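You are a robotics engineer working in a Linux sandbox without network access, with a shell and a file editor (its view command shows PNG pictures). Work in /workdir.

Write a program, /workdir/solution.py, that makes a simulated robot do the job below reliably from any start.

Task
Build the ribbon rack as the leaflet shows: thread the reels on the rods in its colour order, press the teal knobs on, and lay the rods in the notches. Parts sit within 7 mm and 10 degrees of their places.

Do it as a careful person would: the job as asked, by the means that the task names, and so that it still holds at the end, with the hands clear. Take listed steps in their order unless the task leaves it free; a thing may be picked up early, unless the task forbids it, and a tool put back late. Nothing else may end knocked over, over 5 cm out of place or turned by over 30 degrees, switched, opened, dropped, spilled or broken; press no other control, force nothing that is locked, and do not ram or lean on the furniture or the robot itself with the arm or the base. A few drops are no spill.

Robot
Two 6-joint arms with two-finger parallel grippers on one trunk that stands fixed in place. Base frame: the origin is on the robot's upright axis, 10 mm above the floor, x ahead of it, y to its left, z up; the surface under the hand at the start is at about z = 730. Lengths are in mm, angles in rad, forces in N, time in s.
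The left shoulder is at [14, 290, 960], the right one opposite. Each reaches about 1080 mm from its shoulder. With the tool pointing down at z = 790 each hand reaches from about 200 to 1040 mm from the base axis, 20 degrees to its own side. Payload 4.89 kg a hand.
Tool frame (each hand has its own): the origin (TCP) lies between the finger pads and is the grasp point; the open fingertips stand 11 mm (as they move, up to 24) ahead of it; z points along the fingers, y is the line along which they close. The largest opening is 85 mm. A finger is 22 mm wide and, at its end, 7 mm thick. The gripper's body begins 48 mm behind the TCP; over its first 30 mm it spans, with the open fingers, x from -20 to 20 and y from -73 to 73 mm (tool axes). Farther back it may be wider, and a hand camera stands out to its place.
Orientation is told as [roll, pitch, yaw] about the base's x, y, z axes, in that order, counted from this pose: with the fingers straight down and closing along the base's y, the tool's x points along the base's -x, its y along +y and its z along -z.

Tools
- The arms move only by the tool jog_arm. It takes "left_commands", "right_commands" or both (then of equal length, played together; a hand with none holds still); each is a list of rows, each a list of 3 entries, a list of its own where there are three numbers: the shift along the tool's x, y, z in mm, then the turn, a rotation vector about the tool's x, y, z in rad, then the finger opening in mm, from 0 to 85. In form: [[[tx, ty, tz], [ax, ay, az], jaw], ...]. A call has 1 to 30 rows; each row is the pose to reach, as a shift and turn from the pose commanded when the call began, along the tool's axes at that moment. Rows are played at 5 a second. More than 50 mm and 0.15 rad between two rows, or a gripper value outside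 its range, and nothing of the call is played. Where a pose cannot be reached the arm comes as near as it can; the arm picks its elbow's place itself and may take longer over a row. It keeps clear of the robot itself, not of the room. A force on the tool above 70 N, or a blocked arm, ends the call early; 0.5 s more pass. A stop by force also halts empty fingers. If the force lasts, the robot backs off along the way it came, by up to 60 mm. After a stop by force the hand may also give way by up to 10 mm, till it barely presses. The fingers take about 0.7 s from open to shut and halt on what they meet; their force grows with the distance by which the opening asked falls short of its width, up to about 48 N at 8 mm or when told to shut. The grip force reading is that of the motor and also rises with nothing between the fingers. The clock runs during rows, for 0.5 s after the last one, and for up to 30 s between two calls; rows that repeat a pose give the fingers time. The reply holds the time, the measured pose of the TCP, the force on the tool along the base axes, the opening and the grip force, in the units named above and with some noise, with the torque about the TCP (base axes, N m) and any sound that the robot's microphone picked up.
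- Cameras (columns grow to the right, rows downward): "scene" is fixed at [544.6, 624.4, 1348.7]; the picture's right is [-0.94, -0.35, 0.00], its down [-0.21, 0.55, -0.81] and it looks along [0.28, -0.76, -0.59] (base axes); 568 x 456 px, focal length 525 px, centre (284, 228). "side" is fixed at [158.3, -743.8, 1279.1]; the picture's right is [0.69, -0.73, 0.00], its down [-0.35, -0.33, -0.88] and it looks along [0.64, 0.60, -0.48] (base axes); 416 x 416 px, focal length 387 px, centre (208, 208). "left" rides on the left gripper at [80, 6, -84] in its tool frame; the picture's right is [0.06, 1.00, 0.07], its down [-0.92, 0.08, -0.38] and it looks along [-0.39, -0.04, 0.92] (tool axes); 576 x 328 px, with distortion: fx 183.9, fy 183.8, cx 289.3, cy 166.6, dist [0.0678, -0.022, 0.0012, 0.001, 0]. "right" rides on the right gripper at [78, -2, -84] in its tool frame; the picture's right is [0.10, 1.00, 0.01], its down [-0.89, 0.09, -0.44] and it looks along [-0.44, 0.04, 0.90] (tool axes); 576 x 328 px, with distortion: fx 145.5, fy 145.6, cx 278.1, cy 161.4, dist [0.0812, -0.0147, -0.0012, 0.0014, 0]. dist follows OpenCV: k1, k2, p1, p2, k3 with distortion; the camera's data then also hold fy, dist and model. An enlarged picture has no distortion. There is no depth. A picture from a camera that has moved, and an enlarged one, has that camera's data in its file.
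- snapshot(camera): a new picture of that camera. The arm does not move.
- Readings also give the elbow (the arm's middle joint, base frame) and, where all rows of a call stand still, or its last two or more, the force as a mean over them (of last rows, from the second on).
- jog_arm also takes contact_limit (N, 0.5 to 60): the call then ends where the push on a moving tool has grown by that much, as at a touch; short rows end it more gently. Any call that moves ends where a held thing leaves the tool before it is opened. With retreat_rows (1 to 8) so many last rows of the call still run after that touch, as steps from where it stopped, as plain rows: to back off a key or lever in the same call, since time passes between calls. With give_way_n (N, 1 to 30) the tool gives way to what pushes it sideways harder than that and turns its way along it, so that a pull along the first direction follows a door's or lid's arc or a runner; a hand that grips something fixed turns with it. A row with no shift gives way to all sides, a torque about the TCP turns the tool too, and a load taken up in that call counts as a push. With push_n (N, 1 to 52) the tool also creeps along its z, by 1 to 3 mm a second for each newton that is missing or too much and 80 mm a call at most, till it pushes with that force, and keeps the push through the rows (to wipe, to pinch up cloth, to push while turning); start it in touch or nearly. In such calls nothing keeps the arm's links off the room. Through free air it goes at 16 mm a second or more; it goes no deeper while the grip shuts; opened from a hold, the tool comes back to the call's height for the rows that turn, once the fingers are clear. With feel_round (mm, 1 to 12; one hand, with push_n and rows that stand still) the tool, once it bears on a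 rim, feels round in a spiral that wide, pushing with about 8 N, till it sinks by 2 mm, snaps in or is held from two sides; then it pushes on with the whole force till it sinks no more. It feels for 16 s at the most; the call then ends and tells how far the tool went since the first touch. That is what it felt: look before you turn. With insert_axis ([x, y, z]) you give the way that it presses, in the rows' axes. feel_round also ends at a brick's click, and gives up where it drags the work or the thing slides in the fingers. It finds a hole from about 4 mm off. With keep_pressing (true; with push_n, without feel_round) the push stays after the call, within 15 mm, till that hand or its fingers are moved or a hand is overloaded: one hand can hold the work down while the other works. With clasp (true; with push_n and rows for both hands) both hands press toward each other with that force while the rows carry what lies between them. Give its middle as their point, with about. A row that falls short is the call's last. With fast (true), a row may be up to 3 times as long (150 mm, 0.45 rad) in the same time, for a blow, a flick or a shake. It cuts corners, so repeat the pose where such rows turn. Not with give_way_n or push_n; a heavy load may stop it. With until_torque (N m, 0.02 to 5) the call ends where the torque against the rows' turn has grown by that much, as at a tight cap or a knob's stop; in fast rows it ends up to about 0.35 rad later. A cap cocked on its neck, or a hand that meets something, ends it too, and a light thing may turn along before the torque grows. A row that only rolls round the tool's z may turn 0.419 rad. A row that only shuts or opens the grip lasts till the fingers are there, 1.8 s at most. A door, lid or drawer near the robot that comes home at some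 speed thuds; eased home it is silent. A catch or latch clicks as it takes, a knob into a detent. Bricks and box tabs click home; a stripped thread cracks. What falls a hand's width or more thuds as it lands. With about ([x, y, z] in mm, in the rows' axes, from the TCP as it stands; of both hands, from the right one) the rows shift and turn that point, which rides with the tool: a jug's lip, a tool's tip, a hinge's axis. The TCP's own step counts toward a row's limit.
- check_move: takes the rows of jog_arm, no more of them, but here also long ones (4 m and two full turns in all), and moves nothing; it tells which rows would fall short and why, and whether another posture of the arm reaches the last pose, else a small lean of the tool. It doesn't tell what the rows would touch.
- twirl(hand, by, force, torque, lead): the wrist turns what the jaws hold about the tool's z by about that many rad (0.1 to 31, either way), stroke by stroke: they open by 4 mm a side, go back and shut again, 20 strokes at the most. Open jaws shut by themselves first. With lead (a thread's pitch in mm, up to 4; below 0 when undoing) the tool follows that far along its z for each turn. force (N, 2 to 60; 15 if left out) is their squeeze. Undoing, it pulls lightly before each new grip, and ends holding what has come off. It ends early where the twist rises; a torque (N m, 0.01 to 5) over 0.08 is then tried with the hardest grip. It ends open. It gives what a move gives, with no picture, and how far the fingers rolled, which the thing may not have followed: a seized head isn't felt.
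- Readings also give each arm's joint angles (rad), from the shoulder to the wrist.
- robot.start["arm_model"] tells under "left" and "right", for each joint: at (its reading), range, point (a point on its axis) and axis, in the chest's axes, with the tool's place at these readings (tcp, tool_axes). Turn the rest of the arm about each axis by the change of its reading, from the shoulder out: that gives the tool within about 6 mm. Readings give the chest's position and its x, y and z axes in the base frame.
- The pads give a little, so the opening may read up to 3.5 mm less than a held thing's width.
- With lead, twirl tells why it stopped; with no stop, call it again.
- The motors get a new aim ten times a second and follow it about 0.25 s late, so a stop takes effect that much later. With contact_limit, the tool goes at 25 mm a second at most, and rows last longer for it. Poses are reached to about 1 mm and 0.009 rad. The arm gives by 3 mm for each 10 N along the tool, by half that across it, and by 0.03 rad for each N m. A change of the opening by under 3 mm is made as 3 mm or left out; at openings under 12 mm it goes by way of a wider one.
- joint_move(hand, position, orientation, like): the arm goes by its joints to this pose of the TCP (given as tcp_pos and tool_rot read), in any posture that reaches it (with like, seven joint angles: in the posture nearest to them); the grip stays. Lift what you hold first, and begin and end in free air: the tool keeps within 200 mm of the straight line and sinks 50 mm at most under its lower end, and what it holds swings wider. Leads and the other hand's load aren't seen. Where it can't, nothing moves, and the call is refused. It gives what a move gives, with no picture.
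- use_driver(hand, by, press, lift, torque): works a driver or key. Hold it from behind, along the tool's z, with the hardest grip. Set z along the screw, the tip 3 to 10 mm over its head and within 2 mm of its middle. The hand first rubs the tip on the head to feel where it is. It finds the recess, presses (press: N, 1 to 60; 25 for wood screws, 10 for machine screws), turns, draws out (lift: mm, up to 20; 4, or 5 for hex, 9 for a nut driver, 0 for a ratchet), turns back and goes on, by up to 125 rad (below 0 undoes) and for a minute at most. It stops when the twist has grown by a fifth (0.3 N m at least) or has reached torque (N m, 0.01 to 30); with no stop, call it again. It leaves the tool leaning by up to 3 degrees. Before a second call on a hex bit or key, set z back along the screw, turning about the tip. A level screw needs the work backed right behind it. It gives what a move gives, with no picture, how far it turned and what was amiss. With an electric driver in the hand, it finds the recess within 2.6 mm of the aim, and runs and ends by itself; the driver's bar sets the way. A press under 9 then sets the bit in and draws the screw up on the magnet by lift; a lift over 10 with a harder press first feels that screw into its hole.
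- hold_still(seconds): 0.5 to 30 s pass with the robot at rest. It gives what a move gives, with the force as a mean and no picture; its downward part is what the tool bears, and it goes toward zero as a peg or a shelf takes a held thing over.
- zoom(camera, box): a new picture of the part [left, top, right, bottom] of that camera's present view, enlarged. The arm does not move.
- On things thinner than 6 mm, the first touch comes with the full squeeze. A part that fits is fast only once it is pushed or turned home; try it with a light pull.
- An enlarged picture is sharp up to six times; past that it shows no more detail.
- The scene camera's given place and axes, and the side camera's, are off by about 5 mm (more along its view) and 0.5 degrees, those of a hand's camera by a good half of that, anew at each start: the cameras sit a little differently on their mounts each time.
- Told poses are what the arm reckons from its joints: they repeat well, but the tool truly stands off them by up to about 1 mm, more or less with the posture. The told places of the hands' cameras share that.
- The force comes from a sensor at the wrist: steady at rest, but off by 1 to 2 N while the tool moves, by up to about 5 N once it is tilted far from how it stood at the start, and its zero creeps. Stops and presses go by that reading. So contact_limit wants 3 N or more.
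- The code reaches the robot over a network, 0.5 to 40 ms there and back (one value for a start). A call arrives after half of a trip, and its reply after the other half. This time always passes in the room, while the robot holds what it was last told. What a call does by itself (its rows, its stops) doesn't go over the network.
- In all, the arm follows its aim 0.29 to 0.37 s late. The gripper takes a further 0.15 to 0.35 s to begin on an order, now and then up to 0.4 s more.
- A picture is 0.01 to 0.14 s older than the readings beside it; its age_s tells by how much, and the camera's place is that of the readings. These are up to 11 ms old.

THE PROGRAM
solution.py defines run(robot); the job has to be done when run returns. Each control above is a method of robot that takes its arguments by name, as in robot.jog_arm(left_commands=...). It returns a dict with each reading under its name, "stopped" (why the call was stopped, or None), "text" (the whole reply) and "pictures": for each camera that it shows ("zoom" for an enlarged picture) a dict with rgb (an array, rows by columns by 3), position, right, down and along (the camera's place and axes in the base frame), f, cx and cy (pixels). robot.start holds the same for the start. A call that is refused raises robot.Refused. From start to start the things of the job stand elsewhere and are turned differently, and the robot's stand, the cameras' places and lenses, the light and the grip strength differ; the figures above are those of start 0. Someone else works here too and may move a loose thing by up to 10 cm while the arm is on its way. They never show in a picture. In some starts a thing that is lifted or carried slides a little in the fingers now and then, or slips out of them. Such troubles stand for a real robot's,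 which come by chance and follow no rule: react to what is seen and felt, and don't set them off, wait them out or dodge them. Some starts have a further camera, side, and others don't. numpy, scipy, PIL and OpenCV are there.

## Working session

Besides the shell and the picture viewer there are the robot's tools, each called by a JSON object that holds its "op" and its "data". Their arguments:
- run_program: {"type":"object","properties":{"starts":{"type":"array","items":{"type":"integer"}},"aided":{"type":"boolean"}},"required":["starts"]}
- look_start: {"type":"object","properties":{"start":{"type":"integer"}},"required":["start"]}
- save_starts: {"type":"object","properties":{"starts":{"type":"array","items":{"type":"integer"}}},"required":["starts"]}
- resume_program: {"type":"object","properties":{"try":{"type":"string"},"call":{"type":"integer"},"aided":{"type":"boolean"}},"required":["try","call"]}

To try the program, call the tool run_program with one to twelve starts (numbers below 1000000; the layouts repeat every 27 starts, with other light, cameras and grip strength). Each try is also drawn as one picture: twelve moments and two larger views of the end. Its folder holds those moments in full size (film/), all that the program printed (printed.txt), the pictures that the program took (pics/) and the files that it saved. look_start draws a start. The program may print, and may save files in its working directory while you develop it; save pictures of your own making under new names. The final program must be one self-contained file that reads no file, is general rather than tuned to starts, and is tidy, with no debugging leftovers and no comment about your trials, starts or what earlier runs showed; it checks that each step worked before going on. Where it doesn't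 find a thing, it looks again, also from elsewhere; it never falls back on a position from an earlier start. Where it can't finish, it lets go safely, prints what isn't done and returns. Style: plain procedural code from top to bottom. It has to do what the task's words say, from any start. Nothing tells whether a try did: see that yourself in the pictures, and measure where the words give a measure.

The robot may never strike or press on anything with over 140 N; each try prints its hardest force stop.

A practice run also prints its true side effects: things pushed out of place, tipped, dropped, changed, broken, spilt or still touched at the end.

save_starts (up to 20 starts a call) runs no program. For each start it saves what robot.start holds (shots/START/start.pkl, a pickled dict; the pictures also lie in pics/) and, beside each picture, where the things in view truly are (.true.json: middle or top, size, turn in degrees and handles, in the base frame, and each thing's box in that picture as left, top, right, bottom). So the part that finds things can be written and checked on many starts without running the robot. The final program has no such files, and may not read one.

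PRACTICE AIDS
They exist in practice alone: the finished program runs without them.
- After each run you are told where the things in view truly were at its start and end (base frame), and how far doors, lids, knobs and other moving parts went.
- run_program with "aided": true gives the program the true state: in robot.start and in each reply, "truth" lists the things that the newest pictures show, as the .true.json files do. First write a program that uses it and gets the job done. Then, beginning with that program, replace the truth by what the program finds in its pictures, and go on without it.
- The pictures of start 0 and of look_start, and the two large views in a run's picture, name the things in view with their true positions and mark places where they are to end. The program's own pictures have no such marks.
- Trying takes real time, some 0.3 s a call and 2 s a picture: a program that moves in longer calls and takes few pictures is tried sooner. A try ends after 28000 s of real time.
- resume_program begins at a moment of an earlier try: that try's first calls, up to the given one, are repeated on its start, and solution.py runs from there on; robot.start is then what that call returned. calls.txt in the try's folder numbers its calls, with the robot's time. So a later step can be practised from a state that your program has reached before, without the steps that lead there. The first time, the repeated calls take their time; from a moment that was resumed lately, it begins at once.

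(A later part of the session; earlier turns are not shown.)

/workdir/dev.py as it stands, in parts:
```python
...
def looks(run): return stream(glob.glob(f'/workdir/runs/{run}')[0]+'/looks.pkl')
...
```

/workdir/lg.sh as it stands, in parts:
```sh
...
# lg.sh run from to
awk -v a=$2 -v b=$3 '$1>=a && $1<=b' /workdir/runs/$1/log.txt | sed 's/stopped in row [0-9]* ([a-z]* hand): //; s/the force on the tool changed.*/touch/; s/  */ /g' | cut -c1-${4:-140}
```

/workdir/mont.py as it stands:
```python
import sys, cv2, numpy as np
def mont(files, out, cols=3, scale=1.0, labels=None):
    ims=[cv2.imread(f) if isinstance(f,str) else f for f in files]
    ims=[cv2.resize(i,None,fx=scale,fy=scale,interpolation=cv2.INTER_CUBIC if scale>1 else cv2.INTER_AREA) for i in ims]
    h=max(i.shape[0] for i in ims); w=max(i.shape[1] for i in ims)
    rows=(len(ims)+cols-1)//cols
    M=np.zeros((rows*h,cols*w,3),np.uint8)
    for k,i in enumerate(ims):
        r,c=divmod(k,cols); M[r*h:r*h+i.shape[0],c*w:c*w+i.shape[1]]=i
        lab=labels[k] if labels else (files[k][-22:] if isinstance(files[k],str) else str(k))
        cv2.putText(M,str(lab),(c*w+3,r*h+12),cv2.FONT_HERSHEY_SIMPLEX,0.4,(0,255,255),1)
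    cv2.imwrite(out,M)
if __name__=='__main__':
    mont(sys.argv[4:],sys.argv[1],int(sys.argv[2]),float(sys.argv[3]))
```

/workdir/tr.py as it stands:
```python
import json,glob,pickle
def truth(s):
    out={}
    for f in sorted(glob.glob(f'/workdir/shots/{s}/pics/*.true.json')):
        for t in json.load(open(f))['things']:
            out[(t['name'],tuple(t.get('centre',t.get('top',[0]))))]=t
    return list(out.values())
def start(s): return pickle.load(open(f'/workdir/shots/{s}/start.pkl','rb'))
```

{"op": "run_program", "data": {"starts": [25,42,27,28,29,30,31,32,33,34,35,36], "aided": true}}

```text
start 25: the program ran to its end; ended at 867 s after 784 calls; force stops 0; side effects: none; picture: runs/025_start25/film.png
truly, at the start (base frame, mm): ribbon rack base middle [775.0, -66.0, 741.0], turned 173.0 degrees; rack side middle [894.0, 246.0, 793.0], turned 92.0 degrees; reel rod middle [922.0, 140.0, 815.0], turned -22.0 degrees; pink twine reel middle [752.0, 161.0, 749.0], turned -156.0 degrees; yellow twine reel middle [593.0, -362.0, 749.0], turned -127.0 degrees; green twine reel middle [674.0, -372.0, 749.0], turned -129.0 degrees; blue twine reel middle [799.0, 283.0, 749.0], turned -134.0 degrees; purple twine reel middle [655.0, 326.0, 749.0], turned 92.0 degrees; red twine reel middle [745.0, -421.0, 749.0], turned -171.0 degrees; rack side middle [877.0, -341.0, 793.0], turned 78.0 degrees; reel rod middle [826.0, -396.0, 815.0], turned -86.0 degrees; blue ribbon reel middle [927.0, -275.0, 749.0], turned -167.0 degrees; red ribbon reel middle [720.0, 348.0, 749.0], turned 30.0 degrees; yellow ribbon reel middle [840.0, 333.0, 749.0], turned -113.0 degrees; purple ribbon reel middle [745.0, -304.0, 749.0], turned -142.0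 degrees; pink ribbon reel middle [622.0, -221.0, 749.0], turned -100.0 degrees
truly, at the end (base frame, mm): ribbon rack base middle [775.0, -69.0, 741.0], turned 173.0 degrees; rack side middle [713.0, -63.0, 788.0], turned -97.0 degrees; reel rod middle [791.0, -43.0, 801.0], turned 92.0 degrees; pink twine reel middle [828.0, -42.0, 794.0], turned 93.0 degrees; yellow twine reel middle [810.0, -43.0, 797.0], turned -135.0 degrees; green twine reel middle [791.0, -43.0, 800.0], turned 159.0 degrees; blue twine reel middle [772.0, -43.0, 804.0], turned 89.0 degrees; purple twine reel middle [753.0, -44.0, 807.0], turned -89.0 degrees; red twine reel middle [735.0, -44.0, 810.0], turned 90.0 degrees; rack side middle [842.0, -78.0, 788.0], turned -97.0 degrees; reel rod middle [784.0, -106.0, 825.0], turned -97.0 degrees; blue ribbon reel middle [822.0, -111.0, 824.0], turned -97.0 degrees; red ribbon reel middle [804.0, -109.0, 824.0], turned -97.0 degrees; yellow ribbon reel middle [782.0, -106.0, 824.0], turned -97.0 degrees; purple ribbon reel middle [764.0, -104.0, 824.0], turned -97.0 degrees; pink ribbon reel middle [746.0, -102.0, 824.0], turned -97.0 degrees
Trouble: the twine rod is not where it was expected
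Trouble: the twine rod is nowhere to be seen
Trouble: the twine rod is nowhere to be seen
Trouble: the twine rod is nowhere to be seen
Trouble: the twine rod is nowhere to be seen
Not done: lay the twine rod into its notches

start 42: the program ran to its end; ended at 557 s after 707 calls; force stops 0; side effects: none; picture: runs/025_start42/film.png
truly, at the start (base frame, mm): ribbon rack base middle [759.0, -74.0, 749.0], turned -174.0 degrees; rack side middle [809.0, 218.0, 800.0], turned 92.0 degrees; reel rod middle [637.0, 445.0, 750.0], turned -168.0 degrees; pink twine reel middle [803.0, 91.0, 755.0], turned 66.0 degrees; yellow twine reel middle [630.0, -260.0, 757.0], turned -89.0 degrees; green twine reel middle [565.0, 324.0, 757.0], turned -92.0 degrees; blue twine reel middle [831.0, -196.0, 757.0], turned -68.0 degrees; purple twine reel middle [850.0, 252.0, 757.0], turned -119.0 degrees; red twine reel middle [770.0, -264.0, 757.0], turned -67.0 degrees; rack side middle [855.0, -312.0, 800.0], turned -82.0 degrees; reel rod middle [674.0, -403.0, 821.0], turned -31.0 degrees; blue ribbon reel middle [710.0, 332.0, 757.0], turned -90.0 degrees; red ribbon reel middle [613.0, -389.0, 757.0], turned 107.0 degrees; yellow ribbon reel middle [784.0, -460.0, 754.0], turned 90.0 degrees; purple ribbon reel middle [541.0, 204.0, 757.0], turned -162.0 degrees; pink ribbon reel middle [591.0, -198.0, 749.0], turned 127.0 degrees
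truly, at the end (base frame, mm): ribbon rack base middle [758.0, -74.0, 749.0], turned -174.0 degrees; rack side middle [695.0, -81.0, 795.0], turned -84.0 degrees; reel rod middle [637.0, 445.0, 750.0], turned -168.0 degrees; pink twine reel middle [804.0, 91.0, 755.0], turned 66.0 degrees; yellow twine reel middle [631.0, -260.0, 757.0], turned -89.0 degrees; green twine reel middle [565.0, 324.0, 757.0], turned -92.0 degrees; blue twine reel middle [831.0, -196.0, 757.0], turned -68.0 degrees; purple twine reel middle [850.0, 252.0, 757.0], turned -119.0 degrees; red twine reel middle [770.0, -264.0, 757.0], turned -67.0 degrees; rack side middle [822.0, -67.0, 795.0], turned -84.0 degrees; reel rod middle [665.0, 128.0, 821.0], turned 14.0 degrees; blue ribbon reel middle [665.0, 128.0, 784.0], turned -104.0 degrees; red ribbon reel middle [664.0, 129.0, 802.0], turned 153.0 degrees; yellow ribbon reel middle [665.0, 127.0, 819.0], turned 142.0 degrees; purple ribbon reel middle [665.0, 128.0, 837.0], turned -161.0 degrees; pink ribbon reel middle [665.0, 128.0, 854.0], turned 172.0 degrees
Trouble: the twine rod is nowhere to be seen
Trouble: the twine rod is nowhere to be seen
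Trouble: the twine rod is nowhere to be seen
Trouble: the twine rod is nowhere to be seen
Trouble: the twine rod is nowhere to be seen
Not done: thread twine reel 1; thread twine reel 2; thread twine reel 3; thread twine reel 4; thread twine reel 5; thread twine reel 6; press a knob onto the ribbon rod; press a knob onto the twine rod; lay the ribbon rod into its notches; lay the twine rod into its notches

start 27: the program ran to its end; ended at 946 s after 740 calls; force stops 0; side effects: none; picture: runs/025_start27/film.png
truly, at the start (base frame, mm): ribbon rack base middle [790.0, -140.0, 739.0], turned 172.0 degrees; rack side middle [948.0, 135.0, 789.0], turned 91.0 degrees; reel rod middle [832.0, 160.0, 810.0], turned -26.0 degrees; pink twine reel middle [938.0, 228.0, 747.0], turned 130.0 degrees; yellow twine reel middle [784.0, 114.0, 747.0], turned 99.0 degrees; green twine reel middle [648.0, -452.0, 747.0], turned -145.0 degrees; blue twine reel middle [700.0, 208.0, 747.0], turned 101.0 degrees; purple twine reel middle [632.0, -397.0, 747.0], turned 147.0 degrees; red twine reel middle [920.0, -365.0, 747.0], turned 54.0 degrees; rack side middle [873.0, -442.0, 789.0], turned 75.0 degrees; reel rod middle [743.0, -554.0, 802.0], turned -53.0 degrees; blue ribbon reel middle [831.0, -332.0, 747.0], turned 95.0 degrees; red ribbon reel middle [825.0, 224.0, 747.0], turned -143.0 degrees; yellow ribbon reel middle [798.0, 44.0, 747.0], turned -44.0 degrees; purple ribbon reel middle [692.0, 111.0, 747.0], turned -115.0 degrees; pink ribbon reel middle [663.0, -297.0, 747.0], turned 108.0 degrees
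truly, at the end (base frame, mm): ribbon rack base middle [792.0, -141.0, 739.0], turned 172.0 degrees; rack side middle [730.0, -133.0, 784.0], turned -98.0 degrees; reel rod middle [795.0, -176.0, 819.0], turned 82.0 degrees; pink twine reel middle [839.0, -128.0, 807.0], turned -94.0 degrees; yellow twine reel middle [822.0, -127.0, 807.0], turned -94.0 degrees; green twine reel middle [804.0, -126.0, 807.0], turned 86.0 degrees; blue twine reel middle [786.0, -124.0, 807.0], turned -94.0 degrees; purple twine reel middle [767.0, -123.0, 807.0], turned 86.0 degrees; red twine reel middle [750.0, -122.0, 807.0], turned -94.0 degrees; rack side middle [854.0, -150.0, 784.0], turned -98.0 degrees; reel rod middle [804.0, -126.0, 808.0], turned -94.0 degrees; blue ribbon reel middle [831.0, -180.0, 818.0], turned -97.0 degrees; red ribbon reel middle [814.0, -178.0, 818.0], turned -98.0 degrees; yellow ribbon reel middle [794.0, -176.0, 818.0], turned 81.0 degrees; purple ribbon reel middle [776.0, -173.0, 818.0], turned -98.0 degrees; pink ribbon reel middle [759.0, -171.0, 818.0], turned -98.0 degrees
Trouble: the base is not where it was expected
Trouble: the first side is not in its place
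Trouble: the pink twine reel is not where it was expected
Trouble: the twine rod is not where it was expected
Trouble: the twine rod is out of the hands' reach
Trouble: the twine rod is out of the hands' reach
Trouble: the twine rod is nowhere to be seen
Trouble: the twine rod is nowhere to be seen
Not done: lay the twine rod into its notches

start 28: the program ran to its end; ended at 847 s after 773 calls; force stops 0; side effects: none; picture: runs/025_start28/film.png
truly, at the start (base frame, mm): ribbon rack base middle [807.0, -3.0, 747.0], turned 177.0 degrees; rack side middle [813.0, 262.0, 796.0], turned 97.0 degrees; reel rod middle [820.0, 117.0, 809.0], turned 38.0 degrees; pink twine reel middle [871.0, 305.0, 747.0], turned -28.0 degrees; yellow twine reel middle [670.0, 296.0, 755.0], turned 135.0 degrees; green twine reel middle [881.0, -367.0, 755.0], turned 14.0 degrees; blue twine reel middle [707.0, -437.0, 752.0], turned 111.0 degrees; purple twine reel middle [538.0, 115.0, 747.0], turned -52.0 degrees; red twine reel middle [759.0, -155.0, 747.0], turned 78.0 degrees; rack side middle [848.0, -272.0, 796.0], turned 103.0 degrees; reel rod middle [734.0, -233.0, 816.0], turned 76.0 degrees; blue ribbon reel middle [669.0, 154.0, 755.0], turned 83.0 degrees; red ribbon reel middle [780.0, -369.0, 755.0], turned 135.0 degrees; yellow ribbon reel middle [597.0, 244.0, 755.0], turned 30.0 degrees; purple ribbon reel middle [638.0, -343.0, 755.0], turned 148.0 degrees; pink ribbon reel middle [629.0, -237.0, 755.0], turned 87.0 degrees
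truly, at the end (base frame, mm): ribbon rack base middle [808.0, -4.0, 747.0], turned 177.0 degrees; rack side middle [749.0, -2.0, 791.0], turned -93.0 degrees; reel rod middle [819.0, -40.0, 826.0], turned -93.0 degrees; pink twine reel middle [855.0, 24.0, 796.0], turned -159.0 degrees; yellow twine reel middle [838.0, 23.0, 799.0], turned -51.0 degrees; green twine reel middle [821.0, 22.0, 802.0], turned -89.0 degrees; blue twine reel middle [802.0, 21.0, 805.0], turned -83.0 degrees; purple twine reel middle [786.0, 19.0, 808.0], turned 103.0 degrees; red twine reel middle [769.0, 19.0, 811.0], turned -93.0 degrees; rack side middle [870.0, -8.0, 791.0], turned -93.0 degrees; reel rod middle [820.0, 22.0, 803.0], turned -66.0 degrees; blue ribbon reel middle [854.0, -41.0, 825.0], turned 87.0 degrees; red ribbon reel middle [837.0, -40.0, 825.0], turned 87.0 degrees; yellow ribbon reel middle [817.0, -39.0, 825.0], turned -93.0 degrees; purple ribbon reel middle [800.0, -39.0, 825.0], turned 87.0 degrees; pink ribbon reel middle [783.0, -38.0, 825.0], turned 87.0 degrees
Trouble: the twine rod is not where it was expected
Trouble: the twine rod is nowhere to be seen
Trouble: the twine rod is nowhere to be seen
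Trouble: the twine rod is nowhere to be seen
Trouble: the twine rod is nowhere to be seen
Not done: lay the twine rod into its notches

start 29: the program ran to its end; ended at 840 s after 632 calls; force stops 0; side effects: none; picture: runs/025_start29/film.png
truly, at the start (base frame, mm): ribbon rack base middle [839.0, -127.0, 754.0], turned -180.0 degrees; rack side middle [938.0, 106.0, 806.0], turned 87.0 degrees; reel rod middle [879.0, 264.0, 820.0], turned -101.0 degrees; pink twine reel middle [752.0, 96.0, 762.0], turned -5.0 degrees; yellow twine reel middle [866.0, -504.0, 762.0], turned 148.0 degrees; green twine reel middle [712.0, 27.0, 762.0], turned 76.0 degrees; blue twine reel middle [929.0, -14.0, 762.0], turned 67.0 degrees; purple twine reel middle [736.0, -394.0, 762.0], turned 86.0 degrees; red twine reel middle [642.0, -526.0, 762.0], turned 83.0 degrees; rack side middle [901.0, -399.0, 806.0], turned 93.0 degrees; reel rod middle [726.0, -524.0, 828.0], turned 90.0 degrees; blue ribbon reel middle [620.0, -412.0, 762.0], turned -95.0 degrees; red ribbon reel middle [774.0, 258.0, 758.0], turned 57.0 degrees; yellow ribbon reel middle [938.0, -492.0, 762.0], turned 36.0 degrees; purple ribbon reel middle [686.0, 122.0, 762.0], turned -167.0 degrees; pink ribbon reel middle [732.0, -301.0, 762.0], turned -33.0 degrees
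truly, at the end (base frame, mm): ribbon rack base middle [838.0, -132.0, 754.0], turned -178.0 degrees; rack side middle [903.0, -131.0, 801.0], turned -88.0 degrees; reel rod middle [848.0, -168.0, 838.0], turned 92.0 degrees; pink twine reel middle [878.0, -95.0, 801.0], turned -88.0 degrees; yellow twine reel middle [860.0, -96.0, 802.0], turned 92.0 degrees; green twine reel middle [842.0, -96.0, 802.0], turned -88.0 degrees; blue twine reel middle [824.0, -97.0, 802.0], turned -88.0 degrees; purple twine reel middle [806.0, -98.0, 802.0], turned 92.0 degrees; red twine reel middle [788.0, -98.0, 802.0], turned -88.0 degrees; rack side middle [772.0, -135.0, 801.0], turned -88.0 degrees; reel rod middle [844.0, -96.0, 803.0], turned 92.0 degrees; blue ribbon reel middle [886.0, -167.0, 837.0], turned -88.0 degrees; red ribbon reel middle [868.0, -168.0, 837.0], turned -88.0 degrees; yellow ribbon reel middle [848.0, -169.0, 837.0], turned -88.0 degrees; purple ribbon reel middle [829.0, -169.0, 837.0], turned 92.0 degrees; pink ribbon reel middle [811.0, -170.0, 837.0], turned -88.0 degrees
Trouble: the twine rod is not where it was expected
Trouble: the twine rod is out of the hands' reach
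Trouble: the twine rod is out of the hands' reach
Trouble: the twine rod is out of the hands' reach
Trouble: the twine rod is out of the hands' reach
Not done: lay the twine rod into its notches

start 30: the program ran to its end; ended at 700 s after 473 calls; force stops 0; side effects: none; picture: runs/025_start30/film.png
truly, at the start (base frame, mm): ribbon rack base middle [720.0, 6.0, 747.0], turned 55.0 degrees; rack side middle [742.0, 310.0, 795.0], turned 106.0 degrees; reel rod middle [864.0, 393.0, 749.0], turned -80.0 degrees; pink twine reel middle [619.0, -195.0, 755.0], turned 151.0 degrees; yellow twine reel middle [586.0, 275.0, 755.0], turned 103.0 degrees; green twine reel middle [542.0, 159.0, 755.0], turned 97.0 degrees; blue twine reel middle [839.0, -318.0, 755.0], turned -35.0 degrees; purple twine reel middle [754.0, -341.0, 755.0], turned 112.0 degrees; red twine reel middle [651.0, 328.0, 755.0], turned -157.0 degrees; rack side middle [790.0, -224.0, 795.0], turned 113.0 degrees; reel rod middle [766.0, -279.0, 816.0], turned -79.0 degrees; blue ribbon reel middle [591.0, -290.0, 755.0], turned 33.0 degrees; red ribbon reel middle [620.0, 410.0, 752.0], turned -70.0 degrees; yellow ribbon reel middle [621.0, -393.0, 755.0], turned 162.0 degrees; purple ribbon reel middle [755.0, 158.0, 747.0], turned 21.0 degrees; pink ribbon reel middle [562.0, -156.0, 747.0], turned -90.0 degrees
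truly, at the end (base frame, mm): ribbon rack base middle [720.0, 6.0, 747.0], turned 55.0 degrees; rack side middle [754.0, 55.0, 791.0], turned 145.0 degrees; reel rod middle [743.0, -19.0, 793.0], turned 145.0 degrees; pink twine reel middle [723.0, -48.0, 792.0], turned 145.0 degrees; yellow twine reel middle [733.0, -33.0, 792.0], turned -35.0 degrees; green twine reel middle [743.0, -19.0, 792.0], turned -34.0 degrees; blue twine reel middle [753.0, -5.0, 792.0], turned 145.0 degrees; purple twine reel middle [763.0, 10.0, 792.0], turned -35.0 degrees; red twine reel middle [772.0, 24.0, 792.0], turned 145.0 degrees; rack side middle [686.0, -44.0, 791.0], turned 146.0 degrees; reel rod middle [687.0, 17.0, 825.0], turned 145.0 degrees; blue ribbon reel middle [667.0, -11.0, 824.0], turned -35.0 degrees; red ribbon reel middle [677.0, 2.0, 824.0], turned 145.0 degrees; yellow ribbon reel middle [688.0, 19.0, 824.0], turned 145.0 degrees; purple ribbon reel middle [698.0, 32.0, 824.0], turned -35.0 degrees; pink ribbon reel middle [707.0, 46.0, 824.0], turned 145.0 degrees
The ribbon rack is built.

start 31: the program ran to its end; ended at 923 s after 751 calls; force stops 0; side effects: none; picture: runs/025_start31/film.png
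truly, at the start (base frame, mm): ribbon rack base middle [780.0, -92.0, 742.0], turned 133.0 degrees; rack side middle [940.0, 169.0, 792.0], turned 81.0 degrees; reel rod middle [823.0, 192.0, 814.0], turned 138.0 degrees; pink twine reel middle [694.0, 324.0, 749.0], turned 108.0 degrees; yellow twine reel middle [731.0, 124.0, 749.0], turned -125.0 degrees; green twine reel middle [831.0, -437.0, 749.0], turned 57.0 degrees; blue twine reel middle [687.0, -312.0, 749.0], turned -78.0 degrees; purple twine reel middle [893.0, 296.0, 749.0], turned -40.0 degrees; red twine reel middle [657.0, -485.0, 749.0], turned 25.0 degrees; rack side middle [883.0, -339.0, 792.0], turned 102.0 degrees; reel rod middle [742.0, -252.0, 814.0], turned 42.0 degrees; blue ribbon reel middle [714.0, -473.0, 749.0], turned -150.0 degrees; red ribbon reel middle [676.0, 192.0, 749.0], turned 20.0 degrees; yellow ribbon reel middle [691.0, -378.0, 749.0], turned -118.0 degrees; purple ribbon reel middle [790.0, 301.0, 749.0], turned 153.0 degrees; pink ribbon reel middle [608.0, -288.0, 749.0], turned 78.0 degrees
truly, at the end (base frame, mm): ribbon rack base middle [778.0, -96.0, 742.0], turned 133.0 degrees; rack side middle [735.0, -52.0, 788.0], turned -137.0 degrees; reel rod middle [806.0, -86.0, 800.0], turned -112.0 degrees; pink twine reel middle [834.0, -109.0, 792.0], turned -120.0 degrees; yellow twine reel middle [821.0, -98.0, 795.0], turned -148.0 degrees; green twine reel middle [808.0, -87.0, 798.0], turned -133.0 degrees; blue twine reel middle [794.0, -76.0, 802.0], turned 39.0 degrees; purple twine reel middle [779.0, -64.0, 805.0], turned 51.0 degrees; red twine reel middle [765.0, -51.0, 808.0], turned -131.0 degrees; rack side middle [822.0, -144.0, 788.0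], turned -137.0 degrees; reel rod middle [761.0, -129.0, 824.0], turned 43.0 degrees; blue ribbon reel middle [787.0, -156.0, 823.0], turned -137.0 degrees; red ribbon reel middle [774.0, -144.0, 823.0], turned -132.0 degrees; yellow ribbon reel middle [760.0, -128.0, 823.0], turned -137.0 degrees; purple ribbon reel middle [748.0, -115.0, 823.0], turned 43.0 degrees; pink ribbon reel middle [736.0, -102.0, 823.0], turned 43.0 degrees
Trouble: the second knob is not where it was expected
Trouble: the twine rod is not where it was expected
Trouble: the twine rod is out of the hands' reach
Trouble: the twine rod is nowhere to be seen
Trouble: the twine rod is nowhere to be seen
Trouble: the twine rod is nowhere to be seen
Not done: lay the twine rod into its notches

start 32: the program ran to its end; ended at 731 s after 486 calls; force stops 0; side effects: none; picture: runs/025_start32/film.png
truly, at the start (base frame, mm): ribbon rack base middle [708.0, -68.0, 755.0], turned -70.0 degrees; rack side middle [834.0, 176.0, 804.0], turned 90.0 degrees; reel rod middle [838.0, 66.0, 826.0], turned -111.0 degrees; pink twine reel middle [706.0, 322.0, 755.0], turned -1.0 degrees; yellow twine reel middle [799.0, -492.0, 763.0], turned -76.0 degrees; green twine reel middle [691.0, -474.0, 763.0], turned -167.0 degrees; blue twine reel middle [583.0, -413.0, 763.0], turned 1.0 degrees; purple twine reel middle [548.0, 199.0, 759.0], turned -95.0 degrees; red twine reel middle [693.0, 271.0, 763.0], turned -21.0 degrees; rack side middle [815.0, -394.0, 804.0], turned 76.0 degrees; reel rod middle [725.0, -220.0, 818.0], turned -113.0 degrees; blue ribbon reel middle [636.0, 168.0, 763.0], turned 96.0 degrees; red ribbon reel middle [762.0, -441.0, 763.0], turned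 -78.0 degrees; yellow ribbon reel middle [539.0, -266.0, 755.0], turned 71.0 degrees; purple ribbon reel middle [581.0, 128.0, 763.0], turned 76.0 degrees; pink ribbon reel middle [794.0, 259.0, 763.0], turned 154.0 degrees
truly, at the end (base frame, mm): ribbon rack base middle [708.0, -68.0, 755.0], turned -70.0 degrees; rack side middle [686.0, -9.0, 800.0], turned 20.0 degrees; reel rod middle [673.0, -73.0, 802.0], turned 20.0 degrees; pink twine reel middle [662.0, -42.0, 801.0], turned 20.0 degrees; yellow twine reel middle [668.0, -58.0, 801.0], turned -160.0 degrees; green twine reel middle [674.0, -75.0, 801.0], turned 20.0 degrees; blue twine reel middle [680.0, -91.0, 801.0], turned -160.0 degrees; purple twine reel middle [686.0, -107.0, 801.0], turned 20.0 degrees; red twine reel middle [692.0, -123.0, 801.0], turned -160.0 degrees; rack side middle [730.0, -127.0, 800.0], turned 20.0 degrees; reel rod middle [737.0, -48.0, 835.0], turned -160.0 degrees; blue ribbon reel middle [725.0, -14.0, 834.0], turned 20.0 degrees; red ribbon reel middle [731.0, -30.0, 834.0], turned -160.0 degrees; yellow ribbon reel middle [738.0, -50.0, 834.0], turned 20.0 degrees; purple ribbon reel middle [744.0, -66.0, 834.0], turned 20.0 degrees; pink ribbon reel middle [750.0, -82.0, 834.0], turned 20.0 degrees
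Trouble: the red ribbon reel is not where it was expected
The ribbon rack is built.

start 33: the program ran to its end; ended at 903 s after 805 calls; force stops 0; side effects: none; picture: runs/025_start33/film.png
truly, at the start (base frame, mm): ribbon rack base middle [768.0, -36.0, 753.0], turned -85.0 degrees; rack side middle [902.0, 188.0, 803.0], turned 75.0 degrees; reel rod middle [665.0, 74.0, 817.0], turned -96.0 degrees; pink twine reel middle [747.0, 327.0, 761.0], turned -27.0 degrees; yellow twine reel middle [871.0, -435.0, 761.0], turned -6.0 degrees; green twine reel middle [887.0, 79.0, 761.0], turned -66.0 degrees; blue twine reel middle [745.0, -336.0, 761.0], turned -3.0 degrees; purple twine reel middle [638.0, 206.0, 761.0], turned 143.0 degrees; red twine reel middle [949.0, -352.0, 758.0], turned 59.0 degrees; rack side middle [893.0, -327.0, 803.0], turned 94.0 degrees; reel rod middle [846.0, -506.0, 817.0], turned 2.0 degrees; blue ribbon reel middle [607.0, -323.0, 759.0], turned 101.0 degrees; red ribbon reel middle [832.0, -269.0, 761.0], turned -68.0 degrees; yellow ribbon reel middle [843.0, 259.0, 761.0], turned 44.0 degrees; purple ribbon reel middle [736.0, 238.0, 761.0], turned -13.0 degrees; pink ribbon reel middle [758.0, 142.0, 761.0], turned -173.0 degrees
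truly, at the end (base frame, mm): ribbon rack base middle [769.0, -36.0, 753.0], turned -85.0 degrees; rack side middle [764.0, 28.0, 799.0], turned 5.0 degrees; reel rod middle [743.0, -27.0, 816.0], turned 12.0 degrees; pink twine reel middle [734.0, 8.0, 811.0], turned 17.0 degrees; yellow twine reel middle [739.0, -9.0, 813.0], turned 114.0 degrees; green twine reel middle [743.0, -25.0, 815.0], turned 7.0 degrees; blue twine reel middle [748.0, -45.0, 817.0], turned 13.0 degrees; purple twine reel middle [752.0, -62.0, 819.0], turned -172.0 degrees; red twine reel middle [757.0, -79.0, 821.0], turned 20.0 degrees; rack side middle [775.0, -97.0, 799.0], turned 5.0 degrees; reel rod middle [803.0, -21.0, 835.0], turned -175.0 degrees; blue ribbon reel middle [800.0, 16.0, 833.0], turned -175.0 degrees; red ribbon reel middle [802.0, -1.0, 833.0], turned 5.0 degrees; yellow ribbon reel middle [803.0, -22.0, 834.0], turned -175.0 degrees; purple ribbon reel middle [805.0, -40.0, 834.0], turned -176.0 degrees; pink ribbon reel middle [807.0, -57.0, 834.0], turned 5.0 degrees
Trouble: the red twine reel is not where it was expected
Trouble: the twine rod is not where it was expected
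Trouble: the twine rod is nowhere to be seen
Trouble: the twine rod is nowhere to be seen
Trouble: the twine rod is nowhere to be seen
Trouble: the twine rod is nowhere to be seen
Not done: lay the twine rod into its notches

start 34: the program ran to its end; ended at 919 s after 746 calls; force stops 0; side effects: none; picture: runs/025_start34/film.png
truly, at the start (base frame, mm): ribbon rack base middle [648.0, 71.0, 752.0], turned 120.0 degrees; rack side middle [736.0, 325.0, 803.0], turned 98.0 degrees; reel rod middle [675.0, 359.0, 824.0], turned -95.0 degrees; pink twine reel middle [520.0, 65.0, 752.0], turned 11.0 degrees; yellow twine reel middle [559.0, 290.0, 760.0], turned -141.0 degrees; green twine reel middle [476.0, 392.0, 760.0], turned -63.0 degrees; blue twine reel middle [500.0, -377.0, 756.0], turned 80.0 degrees; purple twine reel middle [614.0, -333.0, 760.0], turned -72.0 degrees; red twine reel middle [737.0, -368.0, 752.0], turned -174.0 degrees; rack side middle [781.0, -219.0, 803.0], turned 95.0 degrees; reel rod middle [691.0, -11.0, 765.0], turned -4.0 degrees; blue ribbon reel middle [603.0, -118.0, 760.0], turned -54.0 degrees; red ribbon reel middle [491.0, 257.0, 760.0], turned -125.0 degrees; yellow ribbon reel middle [675.0, 414.0, 760.0], turned 142.0 degrees; purple ribbon reel middle [706.0, -316.0, 760.0], turned 108.0 degrees; pink ribbon reel middle [644.0, -204.0, 760.0], turned 15.0 degrees
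truly, at the end (base frame, mm): ribbon rack base middle [649.0, 72.0, 752.0], turned 119.0 degrees; rack side middle [618.0, 124.0, 798.0], turned -151.0 degrees; reel rod middle [624.0, 43.0, 834.0], turned -150.0 degrees; pink twine reel middle [700.0, 45.0, 803.0], turned -76.0 degrees; yellow twine reel middle [690.0, 59.0, 806.0], turned -116.0 degrees; green twine reel middle [679.0, 74.0, 809.0], turned 18.0 degrees; blue twine reel middle [667.0, 90.0, 813.0], turned 48.0 degrees; purple twine reel middle [657.0, 104.0, 816.0], turned 0.0 degrees; red twine reel middle [646.0, 118.0, 819.0], turned -76.0 degrees; rack side middle [681.0, 14.0, 798.0], turned -150.0 degrees; reel rod middle [679.0, 75.0, 810.0], turned 26.0 degrees; blue ribbon reel middle [642.0, 11.0, 833.0], turned -150.0 degrees; red ribbon reel middle [633.0, 26.0, 833.0], turned -150.0 degrees; yellow ribbon reel middle [623.0, 45.0, 833.0], turned 30.0 degrees; purple ribbon reel middle [614.0, 60.0, 833.0], turned -150.0 degrees; pink ribbon reel middle [605.0, 75.0, 833.0], turned 30.0 degrees
Trouble: the twine rod is not where it was expected
Trouble: the twine rod is not where it was expected
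Trouble: the twine rod is not where it was expected
Trouble: the twine rod is nowhere to be seen
Trouble: the twine rod is nowhere to be seen
Not done: lay the twine rod into its notches

start 35: the program ran to its end; ended at 891 s after 751 calls; force stops 0; side effects: none; picture: runs/025_start35/film.png
truly, at the start (base frame, mm): ribbon rack base middle [712.0, 107.0, 739.0], turned -91.0 degrees; rack side middle [795.0, 394.0, 790.0], turned 88.0 degrees; reel rod middle [658.0, 392.0, 811.0], turned -22.0 degrees; pink twine reel middle [770.0, -65.0, 747.0], turned -35.0 degrees; yellow twine reel middle [615.0, -16.0, 739.0], turned -2.0 degrees; green twine reel middle [756.0, 332.0, 747.0], turned 43.0 degrees; blue twine reel middle [530.0, 481.0, 747.0], turned 4.0 degrees; purple twine reel middle [541.0, 263.0, 739.0], turned -27.0 degrees; red twine reel middle [700.0, -13.0, 743.0], turned -66.0 degrees; rack side middle [832.0, -113.0, 790.0], turned 108.0 degrees; reel rod middle [875.0, -188.0, 811.0], turned 34.0 degrees; blue ribbon reel middle [700.0, -150.0, 747.0], turned 159.0 degrees; red ribbon reel middle [637.0, 320.0, 747.0], turned -125.0 degrees; yellow ribbon reel middle [761.0, -252.0, 747.0], turned 50.0 degrees; purple ribbon reel middle [524.0, 334.0, 747.0], turned 48.0 degrees; pink ribbon reel middle [674.0, 469.0, 747.0], turned -178.0 degrees
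truly, at the end (base frame, mm): ribbon rack base middle [712.0, 108.0, 739.0], turned -91.0 degrees; rack side middle [714.0, 171.0, 785.0], turned -1.0 degrees; reel rod middle [747.0, 116.0, 821.0], turned -1.0 degrees; pink twine reel middle [684.0, 154.0, 805.0], turned -178.0 degrees; yellow twine reel middle [686.0, 137.0, 805.0], turned 122.0 degrees; green twine reel middle [688.0, 120.0, 806.0], turned -172.0 degrees; blue twine reel middle [691.0, 102.0, 807.0], turned 13.0 degrees; purple twine reel middle [693.0, 82.0, 807.0], turned 11.0 degrees; red twine reel middle [696.0, 65.0, 808.0], turned -171.0 degrees; rack side middle [711.0, 45.0, 785.0], turned -1.0 degrees; reel rod middle [689.0, 118.0, 807.0], turned -165.0 degrees; blue ribbon reel middle [748.0, 153.0, 820.0], turned -1.0 degrees; red ribbon reel middle [748.0, 136.0, 820.0], turned -1.0 degrees; yellow ribbon reel middle [747.0, 115.0, 820.0], turned 179.0 degrees; purple ribbon reel middle [747.0, 97.0, 820.0], turned 179.0 degrees; pink ribbon reel middle [747.0, 79.0, 820.0], turned 179.0 degrees
Trouble: the ribbon rod slipped out of the fingers
Trouble: the blue ribbon reel is not where it was expected
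Trouble: the twine rod is not where it was expected
Trouble: the twine rod is out of the hands' reach
Trouble: the twine rod is nowhere to be seen
Trouble: the twine rod is nowhere to be seen
Trouble: the twine rod is nowhere to be seen
Not done: lay the twine rod into its notches

start 36: the program ran to its end; ended at 810 s after 562 calls; force stops 0; side effects: none; picture: runs/025_start36/film.png
truly, at the start (base frame, mm): ribbon rack base middle [600.0, 36.0, 742.0], turned 160.0 degrees; rack side middle [692.0, 328.0, 791.0], turned 105.0 degrees; reel rod middle [522.0, 190.0, 812.0], turned -116.0 degrees; pink twine reel middle [548.0, 299.0, 750.0], turned -68.0 degrees; yellow twine reel middle [470.0, -380.0, 747.0], turned 83.0 degrees; green twine reel middle [446.0, 227.0, 750.0], turned 144.0 degrees; blue twine reel middle [740.0, -124.0, 750.0], turned -146.0 degrees; purple twine reel middle [471.0, 165.0, 750.0], turned -136.0 degrees; red twine reel middle [526.0, -274.0, 750.0], turned 134.0 degrees; rack side middle [737.0, -237.0, 791.0], turned 96.0 degrees; reel rod middle [665.0, -192.0, 812.0], turned 151.0 degrees; blue ribbon reel middle [479.0, -185.0, 750.0], turned 41.0 degrees; red ribbon reel middle [758.0, 350.0, 742.0], turned 159.0 degrees; yellow ribbon reel middle [609.0, -274.0, 750.0], turned -75.0 degrees; purple ribbon reel middle [619.0, 404.0, 750.0], turned -62.0 degrees; pink ribbon reel middle [599.0, -343.0, 750.0], turned -166.0 degrees
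truly, at the end (base frame, mm): ribbon rack base middle [599.0, 31.0, 742.0], turned 161.0 degrees; rack side middle [540.0, 51.0, 787.0], turned -109.0 degrees; reel rod middle [595.0, -4.0, 822.0], turned -110.0 degrees; pink twine reel middle [653.0, 47.0, 787.0], turned 71.0 degrees; yellow twine reel middle [636.0, 53.0, 787.0], turned 71.0 degrees; green twine reel middle [618.0, 59.0, 787.0], turned 71.0 degrees; blue twine reel middle [601.0, 65.0, 787.0], turned -109.0 degrees; purple twine reel middle [585.0, 71.0, 787.0], turned 71.0 degrees; red twine reel middle [568.0, 77.0, 787.0], turned -109.0 degrees; rack side middle [657.0, 10.0, 787.0], turned -109.0 degrees; reel rod middle [619.0, 59.0, 788.0], turned -109.0 degrees; blue ribbon reel middle [629.0, -16.0, 821.0], turned 70.0 degrees; red ribbon reel middle [613.0, -11.0, 821.0], turned 70.0 degrees; yellow ribbon reel middle [594.0, -4.0, 821.0], turned 71.0 degrees; purple ribbon reel middle [578.0, 2.0, 821.0], turned -110.0 degrees; pink ribbon reel middle [562.0, 8.0, 821.0], turned -109.0 degrees
Trouble: the first knob is not where it was expected
Trouble: the twine rod is not in its place
Trouble: the twine rod is out of the hands' reach
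Trouble: the twine rod is out of the hands' reach
Trouble: the twine rod is out of the hands' reach
Trouble: the twine rod is out of the hands' reach
Not done: lay the twine rod into its notches
```

```bash
cd /workdir; for s in 28 36; do grep -A16 "STEP lay_rod ('twine',) 0" runs/025_start$s/log.txt | grep -v core | sed 's/  */ /g' | cut -c1-130;  grep -B5 -m1 "TROUBLE the twine rod" runs/025_start$s/log.txt | sed 's/  */ /g' | cut -c1-130; done; python - <<'EOF'
from dev import *
for run in ['025_start%d'%s for s in (25,27,28,29,30,31,32,33,34,35,36)]+['024_start15','024_start22','019_start25']:
    L=[l for l in looks(run) if l['tag']=='load' and l['thing'].get('knob')]
    out=[]
    for k in ('ribbon','twine'):
        l=[l for l in L if k in l['thing']['name']][1]; out.append((l['tool'][:3,1].round(2)[2], l['tool'][:3,2].round(2)[2]))
    print(run,np.array(out).ravel())
EOF
```

```text
 627.2 STEP lay_rod ('twine',) 0 call 439
 627.2 take twine rod left 2.29 [ 630.68 -137.46 738.78] 0.0 -65.0
 632.7 place twine rod 0.95 [ 0.14 -0.1 -0. ]
 636.4 place twine rod 0.95 [ 0.04 -0.32 0.05]
 640.1 width 36.4 37.45 19.7 [ 0.41 -0.15 0.48]
 649.1 slipped? 0.55 0.81
 649.1 load twine rod 0.81 [-2.77 0.89 1.97] [0.1 0.53 0.35]
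 649.1 place base 0.85 [-0.35 0.25 -0.03]
 651.4 load twine rod 0.79 [-0.24 0.54 -0.04] [-0.04 -0.22 -0.1 ]
 657.2 laid [ 0.64 -0.46 -1.31] [1.7, -0.3, 0.5]
 660.2 aside? 0.21 0.25
 660.2 place twine rod 0.21 [-0.1 -0.88 -0. ]
 660.2 TROUBLE the twine rod is not where it was expected
 651.4 load twine rod 0.79 [-0.24 0.54 -0.04] [-0.04 -0.22 -0.1 ]
 651.4 core 0.7 [ 0.01 -0.04 0.24]
 657.2 laid [ 0.64 -0.46 -1.31] [1.7, -0.3, 0.5]
 660.2 aside? 0.21 0.25
 660.2 place twine rod 0.21 [-0.1 -0.88 -0. ]
 660.2 TROUBLE the twine rod is not where it was expected
 672.3 STEP lay_rod ('twine',) 0 call 469
 672.3 take twine rod right 2.32 [ 575.7 -183.61 742.24] 0.0 -65.0
 680.3 place twine rod 0.95 [ 2.23 -0.02 0. ]
 684.2 place twine rod 0.95 [ 0.15 0.11 -0. ]
 687.7 width 37.4 38.1 30.0 [ 0.42 0.24 -0.06]
 700.6 load twine rod 0.79 [-0.77 0.04 0.74] [0.07 0.33 0.14]
 700.6 place base 0.86 [ 0.42 -0.18 0.03]
 702.1 load twine rod 0.83 [-0.26 0.39 0.2 ] [-0.03 -0.18 -0.06]
 707.9 laid [-0.05 -1.2 -0.85] [2.5, 2.1, 2.3]
 711.0 aside? 0.43 0.71
 711.0 place twine rod 0.71 [-1.63 -4.63 -0.02]
 711.0 TROUBLE the twine rod is not in its place
 702.1 core 0.72 [ 0.15 -0.21 -0.14]
 707.9 laid [-0.05 -1.2 -0.85] [2.5, 2.1, 2.3]
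 711.0 aside? 0.43 0.71
 711.0 place twine rod 0.71 [-1.63 -4.63 -0.02]
 711.0 core 0.53 [-0.18 -0.07 -0.01]
 711.0 TROUBLE the twine rod is not in its place
025_start25 [-0.   -0.91 -0.87 -0.44]
025_start27 [ 0.   -0.91 -0.87 -0.45]
025_start28 [-0.01 -0.9  -0.87 -0.45]
025_start29 [-0.01 -0.9  -0.71 -0.64]
025_start30 [ 0.   -0.91 -0.5  -0.86]
025_start31 [-0.26 -0.88 -0.87 -0.45]
025_start32 [ 0.   -0.91 -0.87 -0.45]
025_start33 [-0.   -0.91 -0.86 -0.45]
025_start34 [ 0.   -0.9  -0.86 -0.45]
025_start35 [-0.   -0.9  -0.87 -0.45]
025_start36 [-0.   -0.91 -0.71 -0.64]
024_start15 [ 0.   -0.9  -0.5  -0.78]
024_start22 [-0.26 -0.87  0.51 -0.78]
019_start25 [ 0.   -0.9  -0.51 -0.78]
```

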